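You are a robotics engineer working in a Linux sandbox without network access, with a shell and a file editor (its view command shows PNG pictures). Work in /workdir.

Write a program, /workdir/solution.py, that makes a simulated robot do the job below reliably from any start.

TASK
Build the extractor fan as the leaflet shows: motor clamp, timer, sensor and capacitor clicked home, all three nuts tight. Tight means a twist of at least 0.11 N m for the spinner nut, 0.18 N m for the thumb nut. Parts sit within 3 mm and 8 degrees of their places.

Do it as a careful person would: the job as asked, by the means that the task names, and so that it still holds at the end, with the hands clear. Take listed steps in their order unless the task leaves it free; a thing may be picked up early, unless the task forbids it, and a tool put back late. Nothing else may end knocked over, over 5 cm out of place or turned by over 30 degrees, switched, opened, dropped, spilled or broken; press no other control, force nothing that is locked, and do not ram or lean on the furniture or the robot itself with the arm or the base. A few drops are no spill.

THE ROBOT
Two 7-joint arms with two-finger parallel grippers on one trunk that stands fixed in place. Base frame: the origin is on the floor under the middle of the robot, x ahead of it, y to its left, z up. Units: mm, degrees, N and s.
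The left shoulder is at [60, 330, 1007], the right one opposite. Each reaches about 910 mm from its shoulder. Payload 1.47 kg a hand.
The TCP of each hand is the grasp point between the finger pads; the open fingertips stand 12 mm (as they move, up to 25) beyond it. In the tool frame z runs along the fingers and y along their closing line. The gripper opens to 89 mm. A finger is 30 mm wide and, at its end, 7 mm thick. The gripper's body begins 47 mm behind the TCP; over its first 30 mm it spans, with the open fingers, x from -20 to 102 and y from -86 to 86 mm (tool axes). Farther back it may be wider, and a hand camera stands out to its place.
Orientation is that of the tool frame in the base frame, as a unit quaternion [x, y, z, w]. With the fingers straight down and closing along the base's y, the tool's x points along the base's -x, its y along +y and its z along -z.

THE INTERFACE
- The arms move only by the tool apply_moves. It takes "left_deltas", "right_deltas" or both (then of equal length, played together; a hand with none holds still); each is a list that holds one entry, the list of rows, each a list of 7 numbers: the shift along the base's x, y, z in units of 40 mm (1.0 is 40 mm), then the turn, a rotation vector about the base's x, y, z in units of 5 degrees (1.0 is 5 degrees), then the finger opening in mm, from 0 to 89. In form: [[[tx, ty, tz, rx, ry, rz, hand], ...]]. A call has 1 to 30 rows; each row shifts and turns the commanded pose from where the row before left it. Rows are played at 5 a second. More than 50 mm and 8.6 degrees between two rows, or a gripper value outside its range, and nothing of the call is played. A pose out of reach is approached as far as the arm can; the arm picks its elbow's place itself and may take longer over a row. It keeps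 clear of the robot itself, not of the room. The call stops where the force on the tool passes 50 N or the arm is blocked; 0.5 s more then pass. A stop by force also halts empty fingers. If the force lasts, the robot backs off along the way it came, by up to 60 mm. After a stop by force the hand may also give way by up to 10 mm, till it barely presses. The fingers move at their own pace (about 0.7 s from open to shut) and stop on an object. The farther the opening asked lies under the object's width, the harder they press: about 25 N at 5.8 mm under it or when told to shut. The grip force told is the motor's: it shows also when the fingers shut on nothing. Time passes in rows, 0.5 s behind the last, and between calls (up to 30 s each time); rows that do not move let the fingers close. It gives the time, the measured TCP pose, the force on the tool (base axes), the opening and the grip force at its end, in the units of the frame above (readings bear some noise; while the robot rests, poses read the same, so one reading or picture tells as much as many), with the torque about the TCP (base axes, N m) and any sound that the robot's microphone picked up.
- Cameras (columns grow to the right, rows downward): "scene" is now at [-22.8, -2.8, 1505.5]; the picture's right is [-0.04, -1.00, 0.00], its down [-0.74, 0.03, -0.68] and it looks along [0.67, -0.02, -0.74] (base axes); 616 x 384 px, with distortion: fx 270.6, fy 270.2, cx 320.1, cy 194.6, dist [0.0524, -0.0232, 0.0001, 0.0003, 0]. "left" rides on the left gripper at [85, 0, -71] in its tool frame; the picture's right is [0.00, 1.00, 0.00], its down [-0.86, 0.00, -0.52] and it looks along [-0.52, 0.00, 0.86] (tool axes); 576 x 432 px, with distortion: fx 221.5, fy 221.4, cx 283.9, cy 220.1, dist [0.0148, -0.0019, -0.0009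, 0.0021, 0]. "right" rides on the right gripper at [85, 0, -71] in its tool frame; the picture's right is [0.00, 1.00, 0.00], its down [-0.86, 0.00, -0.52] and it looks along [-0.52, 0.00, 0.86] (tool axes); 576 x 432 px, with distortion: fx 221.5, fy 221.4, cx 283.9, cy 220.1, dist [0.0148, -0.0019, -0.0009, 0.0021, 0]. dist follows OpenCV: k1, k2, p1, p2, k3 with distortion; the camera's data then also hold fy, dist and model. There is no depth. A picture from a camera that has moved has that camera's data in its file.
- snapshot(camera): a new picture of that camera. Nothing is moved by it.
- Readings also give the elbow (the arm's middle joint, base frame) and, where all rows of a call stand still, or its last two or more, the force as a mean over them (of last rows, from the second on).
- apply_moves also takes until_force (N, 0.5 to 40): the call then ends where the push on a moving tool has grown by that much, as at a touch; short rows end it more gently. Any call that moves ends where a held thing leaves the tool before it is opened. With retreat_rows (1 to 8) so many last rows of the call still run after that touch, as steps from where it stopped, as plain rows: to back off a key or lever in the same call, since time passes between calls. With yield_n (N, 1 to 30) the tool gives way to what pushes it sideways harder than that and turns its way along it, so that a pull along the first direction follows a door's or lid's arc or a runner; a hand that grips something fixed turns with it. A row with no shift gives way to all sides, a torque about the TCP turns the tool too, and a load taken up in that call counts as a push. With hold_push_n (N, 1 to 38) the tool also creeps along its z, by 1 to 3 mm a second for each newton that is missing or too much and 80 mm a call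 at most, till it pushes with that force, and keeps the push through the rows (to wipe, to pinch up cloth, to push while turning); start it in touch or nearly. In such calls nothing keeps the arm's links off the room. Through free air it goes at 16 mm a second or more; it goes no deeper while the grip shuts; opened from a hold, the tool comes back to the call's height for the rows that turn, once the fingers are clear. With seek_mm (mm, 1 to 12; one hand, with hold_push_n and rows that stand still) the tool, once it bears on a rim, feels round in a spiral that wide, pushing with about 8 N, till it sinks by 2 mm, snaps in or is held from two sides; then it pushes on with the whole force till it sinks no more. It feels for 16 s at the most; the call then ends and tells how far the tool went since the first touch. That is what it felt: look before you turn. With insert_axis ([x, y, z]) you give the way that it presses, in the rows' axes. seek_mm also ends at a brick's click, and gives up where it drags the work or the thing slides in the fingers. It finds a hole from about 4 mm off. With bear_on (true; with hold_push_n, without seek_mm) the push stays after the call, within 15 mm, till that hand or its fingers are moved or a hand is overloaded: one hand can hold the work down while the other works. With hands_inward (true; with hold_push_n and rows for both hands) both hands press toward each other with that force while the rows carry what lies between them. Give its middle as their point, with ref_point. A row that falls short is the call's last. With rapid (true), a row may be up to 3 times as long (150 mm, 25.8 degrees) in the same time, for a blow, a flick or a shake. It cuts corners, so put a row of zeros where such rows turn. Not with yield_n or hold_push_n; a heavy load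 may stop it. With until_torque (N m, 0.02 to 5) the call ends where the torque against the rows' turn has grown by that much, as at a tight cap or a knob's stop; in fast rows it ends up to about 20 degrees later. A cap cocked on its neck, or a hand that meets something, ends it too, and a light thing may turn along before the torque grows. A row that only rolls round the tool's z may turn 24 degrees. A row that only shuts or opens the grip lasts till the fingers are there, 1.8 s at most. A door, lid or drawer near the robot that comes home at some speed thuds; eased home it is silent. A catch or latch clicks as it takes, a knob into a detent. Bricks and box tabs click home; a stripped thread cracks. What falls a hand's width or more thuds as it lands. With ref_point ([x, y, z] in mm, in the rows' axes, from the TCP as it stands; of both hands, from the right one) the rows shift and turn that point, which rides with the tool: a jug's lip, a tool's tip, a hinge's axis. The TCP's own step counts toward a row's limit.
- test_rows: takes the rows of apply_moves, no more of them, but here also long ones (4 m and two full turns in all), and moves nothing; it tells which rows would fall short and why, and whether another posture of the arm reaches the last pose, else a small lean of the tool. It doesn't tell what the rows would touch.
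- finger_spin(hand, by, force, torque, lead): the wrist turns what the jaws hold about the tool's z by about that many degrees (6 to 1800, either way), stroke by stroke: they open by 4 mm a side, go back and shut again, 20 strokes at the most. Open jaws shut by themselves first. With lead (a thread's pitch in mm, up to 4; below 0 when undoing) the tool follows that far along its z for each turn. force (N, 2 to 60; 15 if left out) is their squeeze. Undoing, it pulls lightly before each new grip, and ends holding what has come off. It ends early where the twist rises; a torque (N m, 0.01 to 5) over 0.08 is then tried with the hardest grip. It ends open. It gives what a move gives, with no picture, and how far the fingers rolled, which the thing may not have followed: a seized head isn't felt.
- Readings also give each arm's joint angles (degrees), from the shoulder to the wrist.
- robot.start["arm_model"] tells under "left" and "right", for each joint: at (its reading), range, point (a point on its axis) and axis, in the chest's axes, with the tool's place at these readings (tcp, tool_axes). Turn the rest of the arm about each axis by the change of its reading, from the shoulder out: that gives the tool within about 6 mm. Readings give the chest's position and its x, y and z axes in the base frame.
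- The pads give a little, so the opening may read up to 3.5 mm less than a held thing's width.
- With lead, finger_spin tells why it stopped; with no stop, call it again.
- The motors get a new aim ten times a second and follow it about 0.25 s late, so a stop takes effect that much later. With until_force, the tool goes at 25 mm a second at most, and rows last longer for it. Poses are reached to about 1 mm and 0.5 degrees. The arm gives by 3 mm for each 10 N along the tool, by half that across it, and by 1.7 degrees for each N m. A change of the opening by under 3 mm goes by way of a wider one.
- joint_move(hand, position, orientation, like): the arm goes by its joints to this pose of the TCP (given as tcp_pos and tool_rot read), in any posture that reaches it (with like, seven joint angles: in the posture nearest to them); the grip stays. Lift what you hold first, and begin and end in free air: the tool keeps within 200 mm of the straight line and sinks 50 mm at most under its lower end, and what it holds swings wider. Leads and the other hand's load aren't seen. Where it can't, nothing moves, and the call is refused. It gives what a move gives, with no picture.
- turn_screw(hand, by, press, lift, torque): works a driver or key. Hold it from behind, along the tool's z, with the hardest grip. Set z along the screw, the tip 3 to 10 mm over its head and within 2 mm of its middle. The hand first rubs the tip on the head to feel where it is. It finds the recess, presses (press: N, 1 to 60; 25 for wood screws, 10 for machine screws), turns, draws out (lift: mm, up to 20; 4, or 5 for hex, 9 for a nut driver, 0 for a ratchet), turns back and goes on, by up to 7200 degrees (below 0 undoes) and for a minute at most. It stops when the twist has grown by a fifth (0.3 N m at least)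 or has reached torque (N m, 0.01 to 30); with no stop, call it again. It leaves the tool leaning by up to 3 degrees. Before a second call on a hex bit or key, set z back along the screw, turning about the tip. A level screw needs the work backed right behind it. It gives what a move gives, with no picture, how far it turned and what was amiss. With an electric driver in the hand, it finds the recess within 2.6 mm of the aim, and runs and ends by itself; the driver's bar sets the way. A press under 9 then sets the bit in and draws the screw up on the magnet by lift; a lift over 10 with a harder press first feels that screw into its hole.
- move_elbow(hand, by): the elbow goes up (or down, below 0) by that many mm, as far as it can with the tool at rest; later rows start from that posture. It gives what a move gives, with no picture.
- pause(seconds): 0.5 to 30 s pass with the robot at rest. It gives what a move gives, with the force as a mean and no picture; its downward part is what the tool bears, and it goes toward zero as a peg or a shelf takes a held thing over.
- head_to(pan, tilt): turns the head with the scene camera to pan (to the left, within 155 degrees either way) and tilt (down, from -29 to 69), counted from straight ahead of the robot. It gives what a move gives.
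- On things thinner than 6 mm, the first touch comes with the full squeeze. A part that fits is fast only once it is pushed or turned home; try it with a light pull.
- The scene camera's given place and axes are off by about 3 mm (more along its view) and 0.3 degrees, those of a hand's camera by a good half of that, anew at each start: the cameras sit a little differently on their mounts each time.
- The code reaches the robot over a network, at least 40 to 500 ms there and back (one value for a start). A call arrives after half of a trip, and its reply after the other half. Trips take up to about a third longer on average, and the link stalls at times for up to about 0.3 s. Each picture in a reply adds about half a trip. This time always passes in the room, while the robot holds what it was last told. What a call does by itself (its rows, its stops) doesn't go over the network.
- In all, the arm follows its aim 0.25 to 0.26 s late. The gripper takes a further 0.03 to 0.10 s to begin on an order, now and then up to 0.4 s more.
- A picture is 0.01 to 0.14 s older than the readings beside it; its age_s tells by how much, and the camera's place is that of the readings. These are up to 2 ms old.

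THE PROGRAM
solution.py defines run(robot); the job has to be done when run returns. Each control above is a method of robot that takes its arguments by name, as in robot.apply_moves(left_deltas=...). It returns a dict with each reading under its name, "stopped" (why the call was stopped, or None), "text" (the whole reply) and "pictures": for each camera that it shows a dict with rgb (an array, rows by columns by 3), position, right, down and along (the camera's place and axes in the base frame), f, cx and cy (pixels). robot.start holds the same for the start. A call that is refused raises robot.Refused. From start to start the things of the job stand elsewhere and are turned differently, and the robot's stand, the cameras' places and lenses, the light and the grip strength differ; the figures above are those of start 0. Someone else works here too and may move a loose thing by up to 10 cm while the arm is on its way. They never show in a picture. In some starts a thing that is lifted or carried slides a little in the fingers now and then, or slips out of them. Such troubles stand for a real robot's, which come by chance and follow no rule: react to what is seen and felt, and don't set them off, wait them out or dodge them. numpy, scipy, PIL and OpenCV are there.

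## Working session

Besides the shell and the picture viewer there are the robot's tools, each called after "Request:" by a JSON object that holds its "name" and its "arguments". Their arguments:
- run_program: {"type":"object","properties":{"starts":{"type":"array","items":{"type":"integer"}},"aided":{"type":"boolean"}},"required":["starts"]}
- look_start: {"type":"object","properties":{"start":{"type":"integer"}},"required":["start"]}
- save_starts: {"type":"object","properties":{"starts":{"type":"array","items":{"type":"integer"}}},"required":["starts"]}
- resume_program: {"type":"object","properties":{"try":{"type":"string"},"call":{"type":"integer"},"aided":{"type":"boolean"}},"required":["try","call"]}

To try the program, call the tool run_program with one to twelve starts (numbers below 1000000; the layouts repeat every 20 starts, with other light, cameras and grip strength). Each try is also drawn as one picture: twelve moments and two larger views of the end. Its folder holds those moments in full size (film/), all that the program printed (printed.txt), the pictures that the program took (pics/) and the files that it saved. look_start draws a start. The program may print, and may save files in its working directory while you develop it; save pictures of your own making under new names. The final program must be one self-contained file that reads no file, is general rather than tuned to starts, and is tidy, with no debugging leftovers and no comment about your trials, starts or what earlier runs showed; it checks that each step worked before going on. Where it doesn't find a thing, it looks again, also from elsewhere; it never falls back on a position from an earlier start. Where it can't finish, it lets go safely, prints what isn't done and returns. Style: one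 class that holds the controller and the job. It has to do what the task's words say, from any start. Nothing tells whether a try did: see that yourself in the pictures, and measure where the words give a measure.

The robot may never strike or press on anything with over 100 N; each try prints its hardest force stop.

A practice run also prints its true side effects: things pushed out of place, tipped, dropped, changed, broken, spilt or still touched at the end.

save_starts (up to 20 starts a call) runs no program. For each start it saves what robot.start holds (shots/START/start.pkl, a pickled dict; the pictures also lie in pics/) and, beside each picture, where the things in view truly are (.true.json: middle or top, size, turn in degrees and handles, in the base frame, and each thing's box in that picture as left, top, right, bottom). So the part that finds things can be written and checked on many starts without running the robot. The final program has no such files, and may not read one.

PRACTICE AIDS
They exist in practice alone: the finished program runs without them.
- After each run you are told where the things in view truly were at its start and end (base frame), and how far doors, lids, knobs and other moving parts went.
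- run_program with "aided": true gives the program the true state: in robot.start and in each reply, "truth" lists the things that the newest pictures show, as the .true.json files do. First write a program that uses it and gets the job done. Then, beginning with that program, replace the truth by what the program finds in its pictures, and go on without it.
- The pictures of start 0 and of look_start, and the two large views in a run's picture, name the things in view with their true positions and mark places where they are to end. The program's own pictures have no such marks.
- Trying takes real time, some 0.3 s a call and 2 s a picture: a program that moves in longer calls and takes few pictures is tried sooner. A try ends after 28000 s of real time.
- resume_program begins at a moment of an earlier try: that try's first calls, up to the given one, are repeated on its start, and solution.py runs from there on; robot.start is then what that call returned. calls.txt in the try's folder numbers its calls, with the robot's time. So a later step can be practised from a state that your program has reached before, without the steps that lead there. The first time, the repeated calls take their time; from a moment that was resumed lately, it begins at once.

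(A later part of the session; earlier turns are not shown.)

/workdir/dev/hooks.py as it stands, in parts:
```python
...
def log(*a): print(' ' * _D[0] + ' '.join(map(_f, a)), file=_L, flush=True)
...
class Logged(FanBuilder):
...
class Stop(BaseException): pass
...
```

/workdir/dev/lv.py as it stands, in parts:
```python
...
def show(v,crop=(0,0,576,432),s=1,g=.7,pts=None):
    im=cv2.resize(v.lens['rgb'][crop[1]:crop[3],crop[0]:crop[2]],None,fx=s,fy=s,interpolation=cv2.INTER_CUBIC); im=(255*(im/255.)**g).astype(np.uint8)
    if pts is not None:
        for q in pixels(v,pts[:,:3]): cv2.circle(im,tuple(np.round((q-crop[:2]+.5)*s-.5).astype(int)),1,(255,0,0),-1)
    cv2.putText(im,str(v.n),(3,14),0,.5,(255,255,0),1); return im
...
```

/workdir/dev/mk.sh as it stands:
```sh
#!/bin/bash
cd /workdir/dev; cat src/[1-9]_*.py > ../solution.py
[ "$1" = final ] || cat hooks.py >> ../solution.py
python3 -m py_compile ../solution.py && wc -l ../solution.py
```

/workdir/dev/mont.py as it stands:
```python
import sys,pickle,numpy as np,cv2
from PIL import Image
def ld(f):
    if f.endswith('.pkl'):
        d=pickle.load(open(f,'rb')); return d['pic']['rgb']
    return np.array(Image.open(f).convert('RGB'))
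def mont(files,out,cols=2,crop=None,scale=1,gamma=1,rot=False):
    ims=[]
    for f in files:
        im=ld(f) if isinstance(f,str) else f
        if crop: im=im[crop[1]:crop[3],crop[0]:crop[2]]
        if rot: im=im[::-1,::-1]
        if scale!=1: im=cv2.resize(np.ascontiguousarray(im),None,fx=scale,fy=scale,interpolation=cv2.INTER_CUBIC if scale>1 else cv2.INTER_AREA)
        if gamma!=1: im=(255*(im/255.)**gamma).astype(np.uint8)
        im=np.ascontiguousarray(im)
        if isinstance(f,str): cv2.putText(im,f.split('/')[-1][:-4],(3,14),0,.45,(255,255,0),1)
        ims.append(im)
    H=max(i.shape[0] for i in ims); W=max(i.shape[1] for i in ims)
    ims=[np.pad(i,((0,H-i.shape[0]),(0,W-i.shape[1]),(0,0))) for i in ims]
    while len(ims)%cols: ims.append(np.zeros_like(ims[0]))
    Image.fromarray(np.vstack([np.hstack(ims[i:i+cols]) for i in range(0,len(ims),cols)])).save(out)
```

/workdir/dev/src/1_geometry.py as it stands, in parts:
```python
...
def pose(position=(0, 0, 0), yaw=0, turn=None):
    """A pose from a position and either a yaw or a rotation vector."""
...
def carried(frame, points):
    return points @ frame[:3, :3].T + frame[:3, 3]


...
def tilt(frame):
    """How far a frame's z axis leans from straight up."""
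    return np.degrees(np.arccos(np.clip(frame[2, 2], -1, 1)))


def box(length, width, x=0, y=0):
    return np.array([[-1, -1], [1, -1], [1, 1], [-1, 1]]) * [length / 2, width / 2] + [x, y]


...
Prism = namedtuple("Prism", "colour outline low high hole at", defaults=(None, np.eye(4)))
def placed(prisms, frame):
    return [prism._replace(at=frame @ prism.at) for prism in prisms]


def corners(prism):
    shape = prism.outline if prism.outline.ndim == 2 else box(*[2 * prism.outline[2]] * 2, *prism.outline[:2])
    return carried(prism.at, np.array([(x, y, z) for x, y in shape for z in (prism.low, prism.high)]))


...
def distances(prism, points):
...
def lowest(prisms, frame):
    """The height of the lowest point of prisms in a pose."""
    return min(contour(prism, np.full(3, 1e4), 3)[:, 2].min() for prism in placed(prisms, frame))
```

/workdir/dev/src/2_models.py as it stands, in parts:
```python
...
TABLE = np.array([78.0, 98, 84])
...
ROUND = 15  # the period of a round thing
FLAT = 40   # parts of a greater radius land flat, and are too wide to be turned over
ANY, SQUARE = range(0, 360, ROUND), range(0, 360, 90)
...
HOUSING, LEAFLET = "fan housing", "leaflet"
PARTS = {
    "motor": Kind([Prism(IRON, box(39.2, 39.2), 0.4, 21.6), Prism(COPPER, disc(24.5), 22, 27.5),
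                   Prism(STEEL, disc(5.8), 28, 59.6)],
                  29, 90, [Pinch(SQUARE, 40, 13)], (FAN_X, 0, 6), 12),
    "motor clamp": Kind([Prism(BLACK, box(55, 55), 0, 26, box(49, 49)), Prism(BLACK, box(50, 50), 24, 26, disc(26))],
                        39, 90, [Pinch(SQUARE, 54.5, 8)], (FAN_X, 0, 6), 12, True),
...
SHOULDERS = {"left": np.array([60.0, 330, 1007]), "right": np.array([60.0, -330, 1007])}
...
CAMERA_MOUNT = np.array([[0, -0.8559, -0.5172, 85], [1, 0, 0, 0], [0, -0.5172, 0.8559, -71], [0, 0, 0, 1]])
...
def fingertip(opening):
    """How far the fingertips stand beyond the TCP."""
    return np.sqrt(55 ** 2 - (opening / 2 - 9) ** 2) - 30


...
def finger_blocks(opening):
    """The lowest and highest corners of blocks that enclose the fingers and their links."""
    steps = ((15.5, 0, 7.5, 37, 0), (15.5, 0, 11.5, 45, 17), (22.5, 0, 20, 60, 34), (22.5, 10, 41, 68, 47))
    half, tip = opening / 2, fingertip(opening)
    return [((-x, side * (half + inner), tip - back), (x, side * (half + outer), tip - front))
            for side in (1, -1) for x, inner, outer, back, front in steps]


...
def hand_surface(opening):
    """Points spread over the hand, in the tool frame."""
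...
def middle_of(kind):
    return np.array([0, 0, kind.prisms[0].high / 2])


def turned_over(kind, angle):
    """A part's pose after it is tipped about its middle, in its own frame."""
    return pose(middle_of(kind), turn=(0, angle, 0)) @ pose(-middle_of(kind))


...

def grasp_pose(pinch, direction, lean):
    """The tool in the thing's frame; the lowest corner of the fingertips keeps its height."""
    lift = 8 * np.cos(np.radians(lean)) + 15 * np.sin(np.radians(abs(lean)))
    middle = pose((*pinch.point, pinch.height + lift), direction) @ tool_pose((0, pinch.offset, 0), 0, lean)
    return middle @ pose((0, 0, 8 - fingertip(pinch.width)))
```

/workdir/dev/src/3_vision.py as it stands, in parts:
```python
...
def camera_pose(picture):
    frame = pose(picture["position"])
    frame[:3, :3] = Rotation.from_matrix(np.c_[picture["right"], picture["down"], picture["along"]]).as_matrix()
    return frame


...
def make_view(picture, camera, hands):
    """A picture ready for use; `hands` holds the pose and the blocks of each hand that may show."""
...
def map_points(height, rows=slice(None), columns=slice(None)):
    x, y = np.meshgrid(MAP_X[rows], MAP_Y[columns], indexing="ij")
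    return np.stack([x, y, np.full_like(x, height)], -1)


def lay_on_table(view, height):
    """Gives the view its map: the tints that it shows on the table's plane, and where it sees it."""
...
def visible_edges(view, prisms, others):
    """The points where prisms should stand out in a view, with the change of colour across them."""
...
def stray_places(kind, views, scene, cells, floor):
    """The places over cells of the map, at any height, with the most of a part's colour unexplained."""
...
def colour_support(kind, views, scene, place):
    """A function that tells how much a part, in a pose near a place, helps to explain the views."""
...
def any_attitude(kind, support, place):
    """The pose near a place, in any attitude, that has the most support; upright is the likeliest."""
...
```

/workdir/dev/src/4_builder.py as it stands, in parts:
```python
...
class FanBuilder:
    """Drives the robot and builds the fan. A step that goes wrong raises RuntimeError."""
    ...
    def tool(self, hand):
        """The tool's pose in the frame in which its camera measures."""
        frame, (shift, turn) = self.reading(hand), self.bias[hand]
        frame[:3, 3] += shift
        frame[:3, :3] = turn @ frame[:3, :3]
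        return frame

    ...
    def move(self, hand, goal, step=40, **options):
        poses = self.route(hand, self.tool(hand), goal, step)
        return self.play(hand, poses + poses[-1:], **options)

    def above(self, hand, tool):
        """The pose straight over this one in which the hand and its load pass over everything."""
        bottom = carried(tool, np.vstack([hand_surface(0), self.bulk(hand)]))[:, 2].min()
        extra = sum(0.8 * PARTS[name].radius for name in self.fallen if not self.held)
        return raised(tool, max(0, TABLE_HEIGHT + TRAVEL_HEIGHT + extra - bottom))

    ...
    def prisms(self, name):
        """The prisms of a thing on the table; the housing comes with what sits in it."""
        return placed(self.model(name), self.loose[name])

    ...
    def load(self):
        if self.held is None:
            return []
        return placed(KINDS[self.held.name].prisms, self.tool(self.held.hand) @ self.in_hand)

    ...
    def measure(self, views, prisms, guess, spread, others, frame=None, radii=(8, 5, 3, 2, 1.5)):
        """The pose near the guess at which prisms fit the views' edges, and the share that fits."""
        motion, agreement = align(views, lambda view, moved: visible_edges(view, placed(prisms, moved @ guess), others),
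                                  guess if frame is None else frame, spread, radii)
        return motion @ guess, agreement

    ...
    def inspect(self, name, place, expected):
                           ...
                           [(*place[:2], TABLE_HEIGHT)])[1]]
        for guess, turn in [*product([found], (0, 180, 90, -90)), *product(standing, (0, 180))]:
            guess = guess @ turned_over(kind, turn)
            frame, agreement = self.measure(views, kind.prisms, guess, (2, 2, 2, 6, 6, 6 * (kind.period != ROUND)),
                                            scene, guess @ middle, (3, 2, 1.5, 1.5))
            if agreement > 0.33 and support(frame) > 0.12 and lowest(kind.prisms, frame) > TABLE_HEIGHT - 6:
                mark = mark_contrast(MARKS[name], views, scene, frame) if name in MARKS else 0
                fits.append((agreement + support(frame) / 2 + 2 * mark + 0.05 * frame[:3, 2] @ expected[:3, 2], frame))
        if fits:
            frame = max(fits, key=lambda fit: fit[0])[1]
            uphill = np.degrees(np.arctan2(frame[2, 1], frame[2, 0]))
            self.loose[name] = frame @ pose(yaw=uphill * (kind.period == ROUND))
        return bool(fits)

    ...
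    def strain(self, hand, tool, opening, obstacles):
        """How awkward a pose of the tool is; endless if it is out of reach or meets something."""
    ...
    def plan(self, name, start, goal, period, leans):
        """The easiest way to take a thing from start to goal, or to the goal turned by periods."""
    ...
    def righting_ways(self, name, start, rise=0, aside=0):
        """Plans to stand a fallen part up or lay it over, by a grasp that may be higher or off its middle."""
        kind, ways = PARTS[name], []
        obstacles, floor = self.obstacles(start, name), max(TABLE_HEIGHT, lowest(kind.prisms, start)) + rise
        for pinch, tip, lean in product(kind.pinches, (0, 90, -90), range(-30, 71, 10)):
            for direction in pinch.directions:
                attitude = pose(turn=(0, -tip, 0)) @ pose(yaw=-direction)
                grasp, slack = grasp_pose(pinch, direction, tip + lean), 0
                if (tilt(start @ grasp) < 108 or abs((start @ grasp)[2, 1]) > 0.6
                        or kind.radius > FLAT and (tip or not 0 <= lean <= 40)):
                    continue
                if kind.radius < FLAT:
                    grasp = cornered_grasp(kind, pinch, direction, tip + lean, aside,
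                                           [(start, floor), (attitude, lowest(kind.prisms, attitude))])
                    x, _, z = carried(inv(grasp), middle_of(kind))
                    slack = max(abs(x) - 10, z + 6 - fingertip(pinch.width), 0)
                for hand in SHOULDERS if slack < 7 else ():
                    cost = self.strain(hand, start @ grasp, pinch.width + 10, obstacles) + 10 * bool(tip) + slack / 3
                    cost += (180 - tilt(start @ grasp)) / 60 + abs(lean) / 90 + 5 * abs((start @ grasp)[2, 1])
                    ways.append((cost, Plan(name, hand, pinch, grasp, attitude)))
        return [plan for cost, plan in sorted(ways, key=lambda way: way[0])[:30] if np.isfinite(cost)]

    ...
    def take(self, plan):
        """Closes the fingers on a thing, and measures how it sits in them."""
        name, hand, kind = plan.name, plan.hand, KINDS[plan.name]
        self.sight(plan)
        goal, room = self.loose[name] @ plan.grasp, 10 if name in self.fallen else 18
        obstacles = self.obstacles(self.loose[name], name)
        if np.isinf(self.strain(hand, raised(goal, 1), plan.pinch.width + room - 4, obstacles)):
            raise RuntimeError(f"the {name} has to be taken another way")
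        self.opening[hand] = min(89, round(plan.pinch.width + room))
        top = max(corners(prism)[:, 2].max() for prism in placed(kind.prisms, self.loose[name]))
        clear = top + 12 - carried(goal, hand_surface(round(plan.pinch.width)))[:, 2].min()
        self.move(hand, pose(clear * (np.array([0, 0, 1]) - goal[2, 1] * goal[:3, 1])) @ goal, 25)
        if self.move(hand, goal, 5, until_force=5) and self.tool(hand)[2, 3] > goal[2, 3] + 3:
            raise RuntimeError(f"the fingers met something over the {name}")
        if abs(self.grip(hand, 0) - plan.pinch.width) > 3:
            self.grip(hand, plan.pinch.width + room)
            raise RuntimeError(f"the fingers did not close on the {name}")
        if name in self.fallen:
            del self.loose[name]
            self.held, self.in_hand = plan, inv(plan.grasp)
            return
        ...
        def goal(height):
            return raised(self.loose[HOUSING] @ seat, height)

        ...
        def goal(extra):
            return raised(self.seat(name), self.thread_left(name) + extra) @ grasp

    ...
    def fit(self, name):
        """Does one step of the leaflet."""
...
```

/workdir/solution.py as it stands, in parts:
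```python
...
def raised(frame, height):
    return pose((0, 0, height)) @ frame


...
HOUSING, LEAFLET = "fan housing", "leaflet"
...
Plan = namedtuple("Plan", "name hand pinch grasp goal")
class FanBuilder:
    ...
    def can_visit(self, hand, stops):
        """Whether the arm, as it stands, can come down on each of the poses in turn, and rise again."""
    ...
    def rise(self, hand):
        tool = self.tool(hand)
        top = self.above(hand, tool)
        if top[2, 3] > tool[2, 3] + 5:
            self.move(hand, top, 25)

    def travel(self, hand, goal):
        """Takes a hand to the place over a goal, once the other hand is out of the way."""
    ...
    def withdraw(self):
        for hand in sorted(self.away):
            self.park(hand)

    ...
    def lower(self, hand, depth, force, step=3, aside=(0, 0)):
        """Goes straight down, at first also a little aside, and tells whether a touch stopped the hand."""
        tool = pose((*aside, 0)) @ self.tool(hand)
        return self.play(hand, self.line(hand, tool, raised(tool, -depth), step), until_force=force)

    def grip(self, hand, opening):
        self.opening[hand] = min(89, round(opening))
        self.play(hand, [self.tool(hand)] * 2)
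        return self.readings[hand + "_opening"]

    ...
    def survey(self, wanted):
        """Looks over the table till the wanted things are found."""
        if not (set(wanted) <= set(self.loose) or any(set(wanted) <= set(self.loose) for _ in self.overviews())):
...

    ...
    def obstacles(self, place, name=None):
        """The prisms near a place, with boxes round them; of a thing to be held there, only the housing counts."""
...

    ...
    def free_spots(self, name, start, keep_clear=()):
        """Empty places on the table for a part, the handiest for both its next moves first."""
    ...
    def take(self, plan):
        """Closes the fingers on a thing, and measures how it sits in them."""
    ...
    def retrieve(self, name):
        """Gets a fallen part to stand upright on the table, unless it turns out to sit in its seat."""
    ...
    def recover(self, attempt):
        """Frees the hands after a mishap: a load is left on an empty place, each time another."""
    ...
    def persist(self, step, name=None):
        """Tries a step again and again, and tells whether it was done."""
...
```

```bash
cd /workdir/runs/039_start185; python3 -c "
from PIL import Image
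ims=[Image.open('pics/%d_left.png'%n) for n in (391,393,395,397)]
W=Image.new('RGB',(1152,864))
for i,m in enumerate(ims): W.paste(m,(576*(i%2),432*(i//2)))
W.save('/workdir/dev/ring_side.png')"; cd /workdir/dev; cat lv.py; cat t12.py | head -50
```

```text
import sys,glob,pickle,time; sys.path.insert(0,'/workdir/dev')
for f in sorted(glob.glob('/workdir/dev/src/[1234]_*.py')): exec(open(f).read())
from mont import mont
def lv(run,n):
    d=pickle.load(open(glob.glob(f'/workdir/runs/{run}*/v{n:03d}.pkl')[0],'rb')); d['pic']['rgb']=cv2.imdecode(d['pic']['rgb'],1)
    v=make_view(d['pic'],d['camera'],[(d['tool'],finger_blocks(d['opening']))] if d['tool'] is not None else []); v.d=d; v.n=n; return v
def allv(run): return [int(f[-7:-4]) for f in sorted(glob.glob(f'/workdir/runs/{run}*/v???.pkl'))]
def state(v):
    b=FanBuilder(SimpleNamespace(start={})); d=v.d; b.loose=dict(d['loose']); b.fitted=dict(d['fitted']); b.in_hand=d['in_hand']; b.tool=lambda h:d['tool']
    if d['held']: b.held=Plan(d['held'][0],d['hand'],None,d['held'][1],None)
    if d['table'] is not None: b.table=np.unpackbits(d['table'])[:len(MAP_X)*len(MAP_Y)].reshape(len(MAP_X),-1)>0
    return b
def show(v,crop=(0,0,576,432),s=1,g=.7,pts=None):
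    im=cv2.resize(v.lens['rgb'][crop[1]:crop[3],crop[0]:crop[2]],None,fx=s,fy=s,interpolation=cv2.INTER_CUBIC); im=(255*(im/255.)**g).astype(np.uint8)
    if pts is not None:
        for q in pixels(v,pts[:,:3]): cv2.circle(im,tuple(np.round((q-crop[:2]+.5)*s-.5).astype(int)),1,(255,0,0),-1)
    cv2.putText(im,str(v.n),(3,14),0,.5,(255,255,0),1); return im
if __name__=='__main__':
    a=sys.argv; crop=(188,170,388,380) if a[2]=='c' else (0,0,576,432)
    mont([show(lv(a[1],int(n)),crop,2.4 if a[2]=='c' else 1) for n in a[3:]],'/workdir/dev/t.png',4 if a[2]=='c' else 3)
from lv import *
import sys
np.set_printoptions(precision=1,suppress=True,linewidth=200)
for run in sys.argv[1:]:
    for n in allv(run):
        d=pickle.load(open(glob.glob(f'/workdir/runs/{run}*/v{n:03d}.pkl')[0],'rb'))
        if d['held'] and ('insert' in d['stack'] or 'set_down' in d['stack']):
            v=lv(run,n); b=state(v); name=b.held.name; tool=v.d['tool']; before=tool@b.in_hand; others=b.surroundings(tool[:3,3],200)
            kind=KINDS[name]
            fits=[b.measure([v],kind.prisms,raised(before,-s),(0,0,2,0,0,0),others,radii=(3,2,1.5)) for s in (0,2.5,5,7.5,10,-2.5)]
            f0,a0=max(fits,key=lambda fit: fit[1]-0.02*norm((fit[0]-before)[:3,3]))
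            frame=pose(carried(tool,np.array([0,0,10.])),heading(tool))
            f,a=b.measure([v],kind.prisms,before,(1.5,.15,2,1,4,2*(kind.period!=ROUND)),others,frame,radii=(6,4,3,2,1.5))
            t=frame[:3,:3].T@turn_between(before,f)
            if a>a0+0.15 and norm(t)>1.5: print(run[-3:],n,name,'hover' in d['stack'],frame[:3,:3].T@(f-before)[:3,3],t,'slide %.1f %.2f full %.2f'%((f0-before)[2,3],a0,a))
```

View /workdir/dev/ring_side.png

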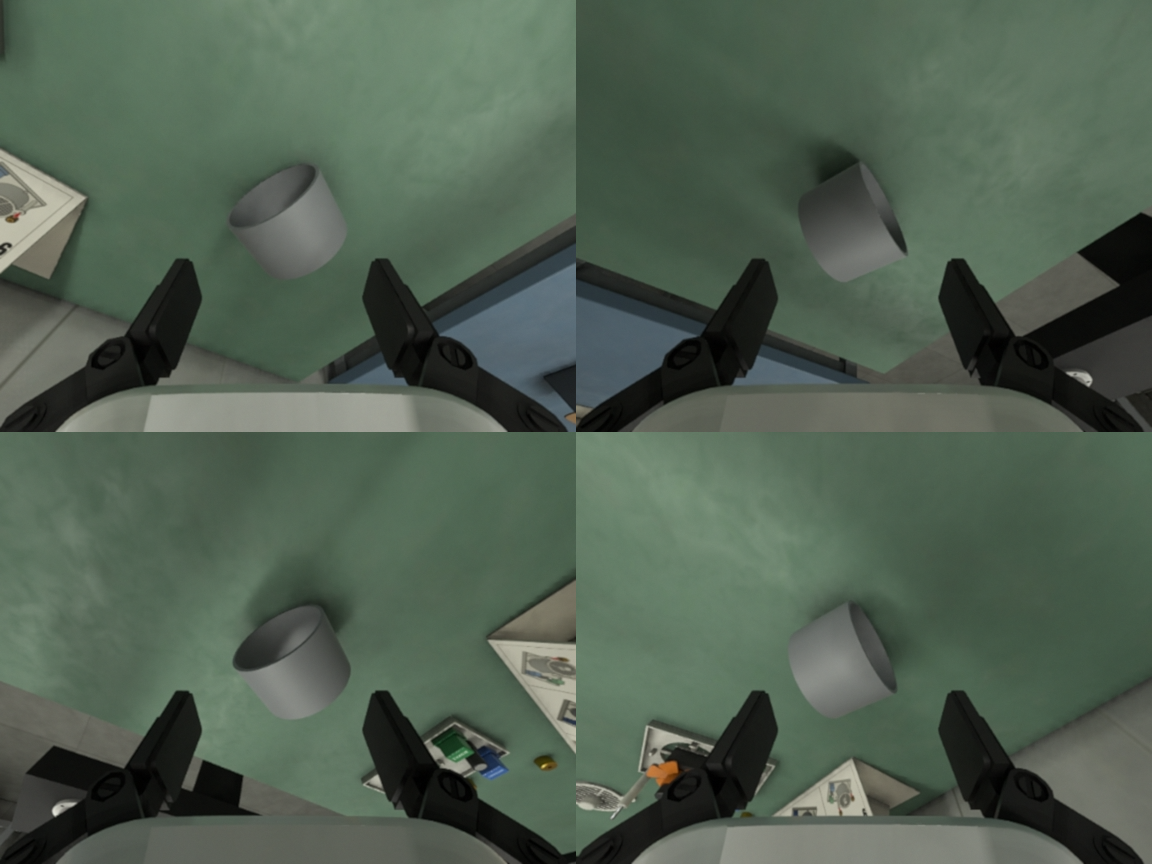

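```bash
cd /workdir/dev; cat > t13.py <<'EOF'
from lv import *
import json
from PIL import Image
np.set_printoptions(precision=2,suppress=True,linewidth=200)
def pv(run,n,hand='left'):
    p=json.load(open(f'/workdir/runs/{run}/pics/{n:03d}_{hand}.json')); p['rgb']=np.array(Image.open(f'/workdir/runs/{run}/pics/{n:03d}_{hand}.png').convert('RGB'))
    c=camera_pose(p); v=make_view(p,c,[(c@inv(CAMERA_MOUNT),finger_blocks(89))]); v.n=n; lay_on_table(v,740); return v
if __name__=='__main__':
  name='duct ring'; kind=PARTS[name]
  b=FanBuilder(SimpleNamespace(start={}))
  scene=[Prism(tuple(TABLE),box(600,1400,700,0),739,740)]
  for ns in ((391,393,395,397),(417,419,421,423),(401,403,405,407)):
    views=[pv('039_start185',n) for n in ns]
    place=np.mean([v.eye for v in views],0); place[2]=790
    cells=norm((map_points(0)-place)[...,:2],axis=2)<60
    place=next(stray_places(kind,views,scene,cells,740)); print('place',place)
    support,middle=colour_support(kind,views,scene,place),pose(middle_of(kind))
    found=any_attitude(kind,support,place); print('found',carried(found,middle_of(kind)),found[:3,2],tilt(found),support(found))
    for turn in (0,180,90,-90):
        guess=found@turned_over(kind,turn)
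        frame,a=b.measure(views,kind.prisms,guess,(2,2,2,6,6,0),scene,guess@middle,(3,2,1.5,1.5))
        print(turn,carried(frame,middle_of(kind)),frame[:3,2],round(a,2),round(support(frame),2),round(lowest(kind.prisms,frame),1))
EOF
python3 t13.py
```

```text
place [717.5 225.  800. ]
found [717.5  224.92 794.28] [-0.41 -0.91  0.06] 86.723641640882 0.749734241063998
0 [719.68 224.62 791.61] [-0.4  -0.91  0.04] 0.21 0.74 736.2
180 [717.32 226.68 795.22] [ 0.44  0.9  -0.02] 0.21 0.74 740.6
90 [716.16 225.85 794.11] [ 0.8  -0.41 -0.43] 0.16 0.55 730.2
-90 [716.6  225.76 794.41] [-0.81  0.39  0.43] 0.09 0.56 730.7
place [707.5 205.  816. ]
found [716.88 224.74 793.85] [-0.43 -0.9   0.09] 85.02584132075292 0.6125310583959652
0 [716.54 225.89 793.53] [-0.44 -0.9   0.06] 0.21 0.62 737.6
180 [716.97 226.55 794.84] [ 0.43  0.9  -0.02] 0.2 0.62 740.1
90 [718.42 225.44 794.71] [ 0.57 -0.27 -0.77] 0.13 0.39 733.3
-90 [717.44 225.54 794.65] [-0.53  0.33  0.78] 0.1 0.38 733.7
place [692.5 227.5 800. ]
found [718.46 224.39 794.35] [0.4  0.91 0.07] 85.92884126289071 0.691222762105459
0 [718.01 225.23 794.6 ] [0.38 0.92 0.04] 0.21 0.69 739.3
180 [718.14 225.14 792.76] [-0.37 -0.93 -0.03] 0.16 0.69 737.8
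90 [720.   224.96 795.36] [-0.92  0.39  0.04] 0.07 0.53 740.1
-90 [719.61 225.1  794.45] [ 0.91 -0.41 -0.03] 0.07 0.54 739.6
```

```bash
cd /workdir/dev; cat > t14.py <<'EOF'
from t13 import *
name='duct ring'; kind=PARTS[name]
b=FanBuilder(SimpleNamespace(start={}))
scene=[Prism(tuple(TABLE),box(600,1400,700,0),739,740)]
views=[pv('039_start185',n) for n in (391,393,395,397)]
middle=pose(middle_of(kind))
f=pose((717,223,794),-24)@pose(turn=(90,0,0))@inv(middle)
ims=[]
for pr in (kind.prisms,[kind.prisms[0]._replace(high=70)]):
  for radii in ((3,2,1.5,1.5),(8,5,3,2,1.5)):
    frame,a=b.measure(views,pr,f,(2,2,2,6,6,0),scene,f@middle,radii); print(len(pr),radii,carried(frame,middle_of(kind)),frame[:3,2],a)
  for v in views:
    l,c=visible_edges(v,placed(pr,frame),scene); ims.append(show(v,(200,145,370,300),2.8,.7,l))
mont(ims,'t.png',4)
EOF
python3 t14.py
```

```text
2 (3, 2, 1.5, 1.5) [715.12 223.84 791.19] [-0.41 -0.91  0.02] 0.22894424673784106
2 (8, 5, 3, 2, 1.5) [720.4  225.91 793.11] [-0.41 -0.91  0.  ] 0.24423963133640553
1 (3, 2, 1.5, 1.5) [715.22 224.06 791.58] [-0.41 -0.91  0.02] 0.25798212005108556
1 (8, 5, 3, 2, 1.5) [716.74 226.6  797.09] [-0.46 -0.89  0.02] 0.28363636363636363
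```

View /workdir/dev/t.png

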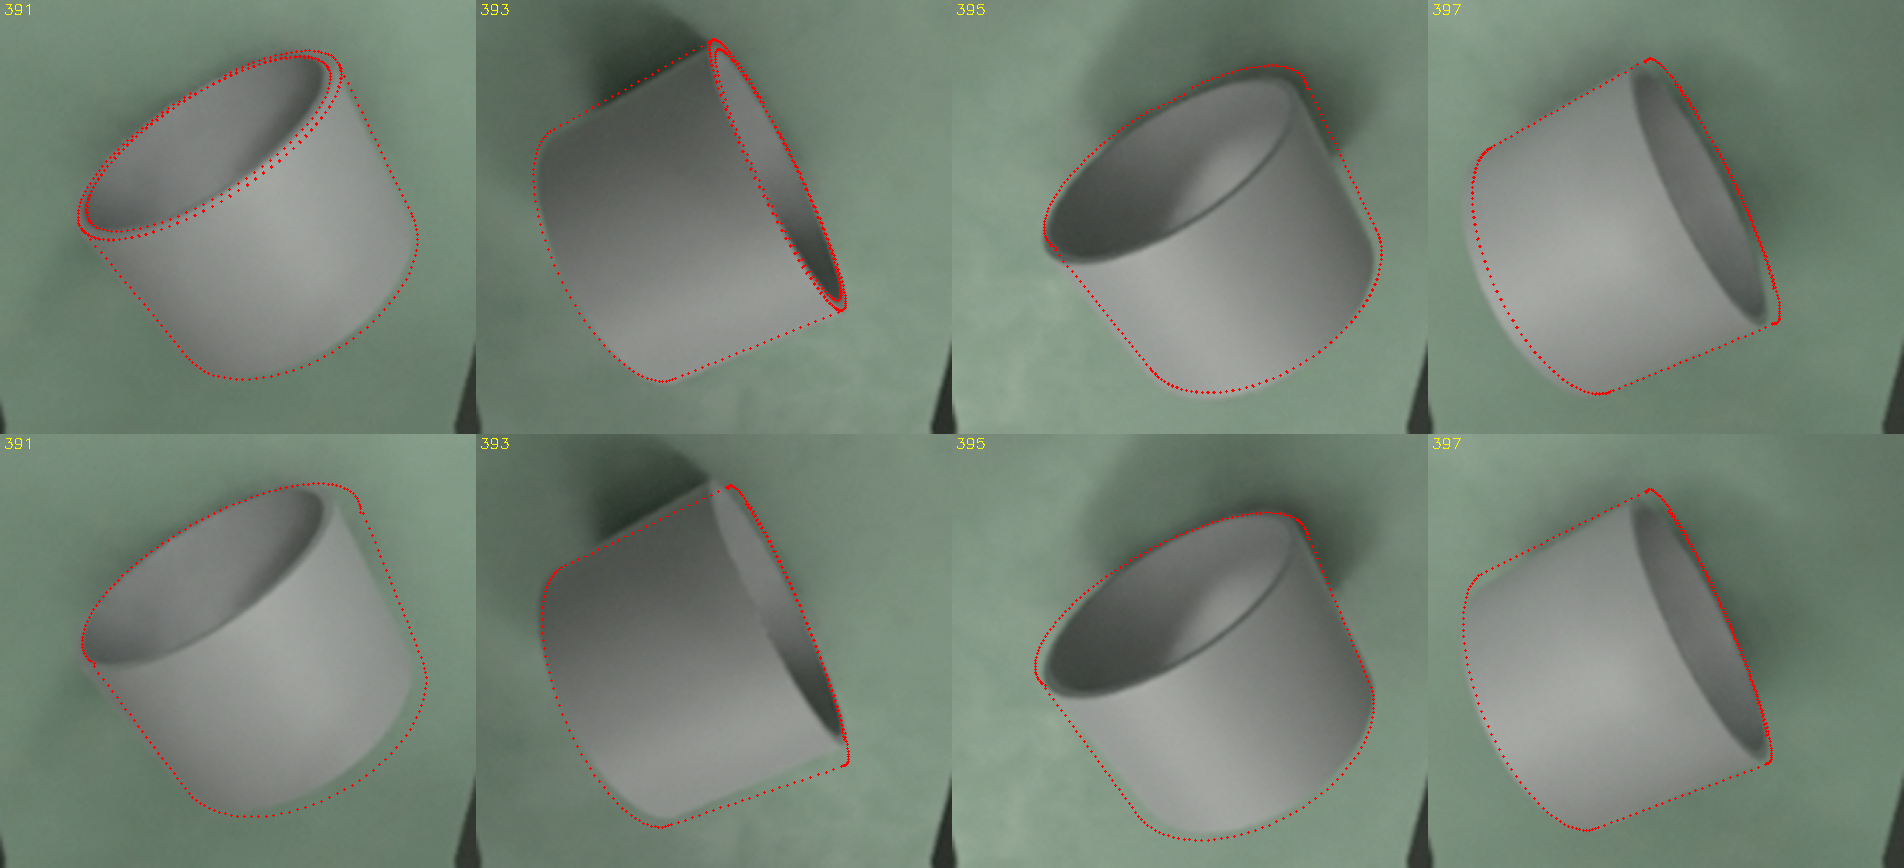

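```bash
cd /workdir/dev; cat > t15.py <<'EOF'
from lv import *
np.set_printoptions(precision=1,suppress=True,linewidth=200)
for name in ('duct ring','impeller','grille'):
  kind=PARTS[name]; pinch=kind.pinches[0]
  for lean in (-50,-45,-40,-30,-20,0,40,48):
    g=grasp_pose(pinch,0,lean); out=[]
    for room in (0,10,18,26):
        o=round(pinch.width+room); P=hand_surface(o); Q=carried(g,P); d=np.min([distances(p,Q) for p in kind.prisms],0)
        back=fingertip(o)-P[:,2]
        out.append('o%d tip %.1f mid %.1f link %.1f body %.1f'%(o,d[back<17].min(),d[(back>=17)&(back<34)].min(),d[(back>=34)&(P[:,2]>-46)].min(),d[P[:,2]<=-46].min()))
    print(name,lean,'tcp z %.1f floor %.1f'%(g[2,3],Q[:,2].min()),' | '.join(out) if name=='duct ring' else out[1])
EOF
python3 t15.py; grep -h ">take Plan(duct ring" ../runs/03[0-7]*/log.txt | grep -oE "t[0-9.]+> ->" | sort | uniq -c; grep -h -A8 ">take Plan(duct ring" ../runs/03[0-7]*/log.txt | grep -E ">take| n2 .* o[0-9]\.[0-9] " | sed -E 's/.*g<.* (t[0-9.]+)> ->.*/\1/; s/.* (o[0-9.]+) .*/\1/' | tr '\n' ' '
```

```text
duct ring -50 tcp z 77.3 floor 27.1 o6 tip 0.0 mid 0.0 link 0.0 body 22.1 | o16 tip 4.9 mid 0.0 link 0.1 body 22.1 | o24 tip 8.6 mid 2.7 link 0.0 body 22.1 | o32 tip 12.2 mid 5.8 link 0.3 body 22.1
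duct ring -45 tcp z 78.0 floor 37.0 o6 tip 0.0 mid 0.0 link 0.0 body 24.9 | o16 tip 4.4 mid 0.4 link 0.6 body 24.9 | o24 tip 8.0 mid 3.2 link 0.0 body 24.9 | o32 tip 11.8 mid 6.2 link 1.3 body 24.9
duct ring -40 tcp z 78.5 floor 47.0 o6 tip 0.0 mid 0.0 link 1.2 body 27.6 | o16 tip 4.1 mid 2.1 link 1.1 body 27.6 | o24 tip 7.8 mid 4.3 link 1.0 body 27.6 | o32 tip 11.5 mid 7.2 link 2.0 body 27.6
duct ring -30 tcp z 78.8 floor 49.8 o6 tip 0.0 mid 0.0 link 5.7 body 33.1 | o16 tip 3.9 mid 2.4 link 5.4 body 33.1 | o24 tip 7.6 mid 6.0 link 5.5 body 33.1 | o32 tip 11.3 mid 9.3 link 6.3 body 33.1
duct ring -20 tcp z 78.3 floor 49.9 o6 tip 0.0 mid 0.0 link 9.4 body 39.5 | o16 tip 4.0 mid 3.3 link 9.1 body 39.5 | o24 tip 7.7 mid 6.9 link 9.2 body 39.5 | o32 tip 11.4 mid 10.3 link 10.4 body 39.5
duct ring 0 tcp z 74.6 floor 50.1 o6 tip 0.0 mid 0.0 link 14.0 body 51.6 | o16 tip 4.7 mid 4.7 link 13.8 body 51.6 | o24 tip 8.4 mid 8.4 link 14.7 body 51.6 | o32 tip 12.1 mid 12.1 link 16.6 body 51.6
duct ring 40 tcp z 78.5 floor 49.7 o6 tip 0.0 mid 0.0 link 1.2 body 31.8 | o16 tip 4.1 mid 2.1 link 1.1 body 31.8 | o24 tip 7.8 mid 4.3 link 1.0 body 31.8 | o32 tip 11.5 mid 7.2 link 2.0 body 31.8
duct ring 48 tcp z 77.6 floor 49.7 o6 tip 0.0 mid 0.0 link 0.0 body 25.1 | o16 tip 4.8 mid 0.0 link 0.5 body 25.1 | o24 tip 8.4 mid 2.8 link 0.0 body 25.1 | o32 tip 12.1 mid 5.9 link 1.3 body 25.1
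impeller -50 tcp z 41.3 floor -8.9 o40 tip 5.0 mid 12.0 link 19.6 body 37.9
impeller -45 tcp z 42.1 floor 1.0 o40 tip 4.7 mid 12.7 link 22.3 body 40.7
impeller -40 tcp z 42.5 floor 11.1 o40 tip 4.8 mid 13.3 link 24.8 body 43.4
impeller -30 tcp z 42.9 floor 16.4 o40 tip 5.2 mid 13.9 link 28.8 body 50.2
impeller -20 tcp z 42.3 floor 16.7 o40 tip 5.2 mid 13.8 link 29.5 body 57.2
impeller 0 tcp z 38.7 floor 17.1 o40 tip 5.0 mid 11.3 link 27.5 body 63.9
impeller 40 tcp z 42.5 floor 16.0 o40 tip 4.8 mid 13.3 link 24.8 body 53.8
impeller 48 tcp z 41.7 floor 15.7 o40 tip 4.9 mid 12.3 link 20.7 body 46.2
grille -50 tcp z 34.4 floor -15.9 o40 tip 2.6 mid 9.1 link 18.1 body 30.5
grille -45 tcp z 35.1 floor -5.9 o40 tip 2.7 mid 9.3 link 20.8 body 34.9
grille -40 tcp z 35.6 floor 4.1 o40 tip 2.8 mid 9.5 link 23.3 body 39.5
grille -30 tcp z 35.9 floor 9.4 o40 tip 2.9 mid 9.6 link 23.9 body 48.4
grille -20 tcp z 35.3 floor 9.7 o40 tip 3.1 mid 9.3 link 23.8 body 57.0
grille 0 tcp z 31.7 floor 10.1 o40 tip 2.8 mid 6.3 link 21.4 body 57.7
grille 40 tcp z 35.6 floor 9.0 o40 tip 2.8 mid 9.5 link 23.3 body 53.2
grille 48 tcp z 34.7 floor 8.7 o40 tip 2.7 mid 9.2 link 19.2 body 45.8
      3 t140.0> ->
     13 t164.0> ->
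      1 t172.0> ->
     38 t180.0> ->
t140.0 o6.9 t180.0 o5.1 t164.0 t164.0 t164.0 o5.3 t180.0 o5.3 t180.0 o5.6 t180.0 o5.3 t180.0 o5.9 t164.0 t180.0 o5.1 t180.0 o5.6 t180.0 o5.0 t164.0 o5.8 t180.0 o4.9 t180.0 o5.2 t180.0 o5.4 t180.0 o5.1 t180.0 t180.0 t180.0 o5.3 t180.0 o4.8 t180.0 o5.4 t164.0 o5.9 t180.0 o5.5 t180.0 o5.6 t180.0 o5.5 t180.0 o5.1 t180.0 o5.3 t180.0 o5.5 t180.0 o5.4 t180.0 t180.0 o5.2 t180.0 o5.4 t164.0 o5.9 t140.0 o7.2 t180.0 o5.2 t164.0 t164.0 o6.3 t164.0 t180.0 o5.4 t164.0 t180.0 o5.5 t180.0 o5.4 t180.0 o5.2 t180.0 o5.4 t164.0 o5.9 t180.0 o5.4 t140.0 o6.9 t180.0 o5.1 t164.0 t172.0 o5.4 t180.0 o5.2 t180.0 o5.0 t180.0 o5.4 
```

```bash
cd /workdir/dev; rm -rf src_bak7; cp -r src src_bak7; python3 - <<'EOF'
p='src/4_builder.py'; s=open(p).read()
def rep(old,new):
    global s
    assert s.count(old)==1,old
    s=s.replace(old,new)
rep('''        if fits:
            frame = max(fits, key=lambda fit: fit[0])[1]
''','''        if not fits and kind.radius > FLAT and support(found) > 0.5:  # shading can hide a large part's edges
            fits.append((0, found))
        if fits:
            frame = max(fits, key=lambda fit: fit[0])[1]
            if name == "duct ring" and tilt(frame) > 70 and frame[:3, 2] @ (SHOULDERS[hand] - place) < 0:
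                frame = frame @ turned_over(kind, 180)  # its ends are alike, and the nearer one is handier
''')
rep('''        for pinch, tip, lean in product(kind.pinches, (0, 90, -90), range(-30, 71, 10)):
''','''        tips, leans = ((0, 90, -90), range(-30, 71, 10)) if kind.radius < FLAT else ((0,), range(-40, 41, 10))
        for pinch, tip, lean in product(kind.pinches, tips, leans):
''')
rep('''                if (tilt(start @ grasp) < 108 or abs((start @ grasp)[2, 1]) > 0.6
                        or kind.radius > FLAT and (tip or not 0 <= lean <= 40)):
                    continue
''','''                if tilt(start @ grasp) < 108 or abs((start @ grasp)[2, 1]) > 0.6:
                    continue
''')
rep('''                for hand in SHOULDERS if slack < 7 else ():
                    cost = self.strain(hand, start @ grasp, pinch.width + 10, obstacles) + 10 * bool(tip) + slack / 3
                    cost += (180 - tilt(start @ grasp)) / 60 + abs(lean) / 90 + 5 * abs((start @ grasp)[2, 1])
''','''                tools = [start @ grasp] + [poised(kind, start, start @ grasp, pinch.width)] * (kind.radius > FLAT)
                for hand in SHOULDERS if slack < 7 else ():
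                    cost = max(self.strain(hand, tool, pinch.width + 10, obstacles) for tool in tools)
                    cost += 10 * bool(tip) + slack / 3 + abs(lean) / 90
                    cost += (180 - tilt(start @ grasp)) / 60 + 5 * abs((start @ grasp)[2, 1])
''')
rep('''        top = max(corners(prism)[:, 2].max() for prism in placed(kind.prisms, self.loose[name]))
        clear = top + 12 - carried(goal, hand_surface(round(plan.pinch.width)))[:, 2].min()
        self.move(hand, pose(clear * (np.array([0, 0, 1]) - goal[2, 1] * goal[:3, 1])) @ goal, 25)
''','''        ready = poised(kind, self.loose[name], goal, plan.pinch.width)
        if norm((ready - goal)[:2, 3]) > 20:
            self.move(hand, self.above(hand, ready))
        self.move(hand, ready, 25)
''')
open(p,'w').write(s)
p='src/2_models.py'; s=open(p).read()
rep('''def grasp_pose(pinch''','''def poised(kind, frame, tool, width):
    """The tool drawn back from its grasp till it is clear of a thing: along a large one's axis, else upward."""
    way = frame[:3, 2] if kind.radius > FLAT else np.array([0, 0, 1])
    top = max((corners(prism) @ way).max() for prism in placed(kind.prisms, frame))
    clear = top + 12 - (carried(tool, hand_surface(round(width))) @ way).min()
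    return pose(clear * (way - way @ tool[:3, 1] * tool[:3, 1])) @ tool


def grasp_pose(pinch''')
rep("FLAT = 40   # parts of a greater radius land flat, and are too wide to be turned over","FLAT = 40   # parts of a greater radius are too wide to be taken by their sides")
open(p,'w').write(s)
EOF
awk 'length>120' src/*.py
cat > t16.py <<'EOF'
from lv import *
np.set_printoptions(precision=1,suppress=True,linewidth=200)
name='duct ring'; kind=PARTS[name]
b=FanBuilder(SimpleNamespace(start={})); b.loose={HOUSING:pose((655,-159,740),5)}
for xy in ((717,223),(560,100),(800,350),(900,260),(500,400),(700,60)):
  row=[]
  for yaw in range(0,180,15):
    f=pose((*xy,794),yaw)@pose(turn=(0,90,0))@pose(-middle_of(kind))
    hand=min(SHOULDERS,key=lambda h:norm(SHOULDERS[h]-f[:3,3]))
    if f[:3,2]@(SHOULDERS[hand]-(*xy,794))<0: f=f@turned_over(kind,180)
    f=f@pose(yaw=np.degrees(np.arctan2(f[2,1],f[2,0])))
    t=time.time(); w=b.righting_ways(name,f); t=time.time()-t
    row.append('%s%d/%d'%(w[0].hand[0],180-tilt(f@w[0].grasp),len(w)) if w else '-')
  print(xy,row,round(t,2))
EOF
python3 t16.py
```

```text
(717, 223) ['l50/30', 'l50/30', 'r50/30', 'r50/30', 'r50/30', 'r50/25', 'l49/7', 'l49/10', 'l49/10', 'l49/28', 'l49/26', 'l49/29'] 0.27
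(560, 100) ['l50/30', 'r50/30', 'r50/30', 'r50/30', 'r50/30', 'l49/10', 'l49/10', 'l49/10', 'l49/29', 'l49/30', 'l49/30', 'l49/30'] 0.3
(800, 350) ['l50/26', 'l50/26', 'l50/26', 'l50/16', 'l50/9', 'l50/5', 'l51/1', 'l49/3', 'l49/9', 'l49/10', 'l49/28', 'l49/26'] 0.1
(900, 260) ['l50/26', 'l50/26', 'l50/21', 'l50/5', 'l51/1', '-', '-', 'l51/1', 'l49/3', 'l49/16', 'l49/25', 'l49/26'] 0.1
(500, 400) ['r50/3', 'r50/5', 'r50/25', 'r50/30', 'r50/30', 'r50/30', 'r50/30', 'l50/10', 'l49/10', 'l49/9', 'l49/5', 'l51/3'] 0.15
(700, 60) ['l50/30', 'r50/30', 'r50/29', 'r50/23', 'r50/20', 'l49/5', 'l49/9', 'l49/10', 'l49/30', 'l49/29', 'l49/30', 'l49/30'] 0.22
```

```bash
cd /workdir/dev; cat > exp8.py <<'EOF'

def _lay(s, rng):
    name = 'duct ring'; kind = PARTS[name]
    s.survey([LEAFLET, HOUSING, name]); start = s.loose[name]; s.withdraw()
    spots = list(islice(s.free_spots(name, start), 10)); here = s.obstacles(start, name)
    for _ in range(40):
        spot = spots[rng.integers(len(spots))]
        side = raised(spot, 54) @ pose(yaw=rng.uniform(0, 360)) @ pose(turn=(0, 90, 0)) @ pose(-middle_of(kind))
        side = side @ pose(yaw=np.degrees(np.arctan2(side[2, 1], side[2, 0])))
        for way in s.righting_ways(name, side)[:2]:
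            c, y = min((s.strain(way.hand, start @ pose(yaw=y) @ way.grasp, 24, here), y) for y in range(0, 360, 15))
            g = pose(yaw=y) @ way.grasp
            if c < 1.5 and s.can_visit(way.hand, [start @ g, side @ way.grasp]):
                hand = way.hand; s.take(Plan(name, hand, way.pinch, g, side @ pose(yaw=-y)))
                t = side @ way.grasp; s.travel(hand, t); s.move(hand, raised(t, 20), 25); s.lower(hand, 35, 3)
                log('LAID', carried(s.tool(hand) @ s.in_hand, middle_of(kind)), side[:3, 2])
                s.held = s.in_hand = None; s.fallen.add(name); s.grip(hand, 22)
                s.move(hand, pose(45 * side[:3, 2]) @ s.tool(hand), 10); s.rise(hand); return
    log('NO LAY')
def _build(s):
    rng = np.random.default_rng(int(s.robot.start['pictures']['scene']['rgb'].sum())); name = 'duct ring'
    for k in range(3):
        try: s.recover(0); _lay(s, rng)
        except RuntimeError as e: print('lay:', e)
        if name in s.fallen: print('round', k, s.persist(lambda: s.retrieve(name)))
        if name in s.fallen: return
    s.in_reach = lambda h: True
    s.done = [n for n in PARTS if n != name]; del s.in_reach
    print(s.persist(lambda: s.fit(name), name)); s.persist(s.withdraw)
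Logged.build = _build
_ret = Logged.retrieve
_rf = [0]
def _ret2(s, name):
    try: return _ret(s, name)
    except RuntimeError:
        _rf[0] += 1
        if _rf[0] > 4: raise Stop()
        raise
Logged.retrieve = _ret2
EOF
./mk.sh; cat exp8.py >> ../solution.py; python3 -m py_compile ../solution.py
```

```text
1799 ../solution.py
```

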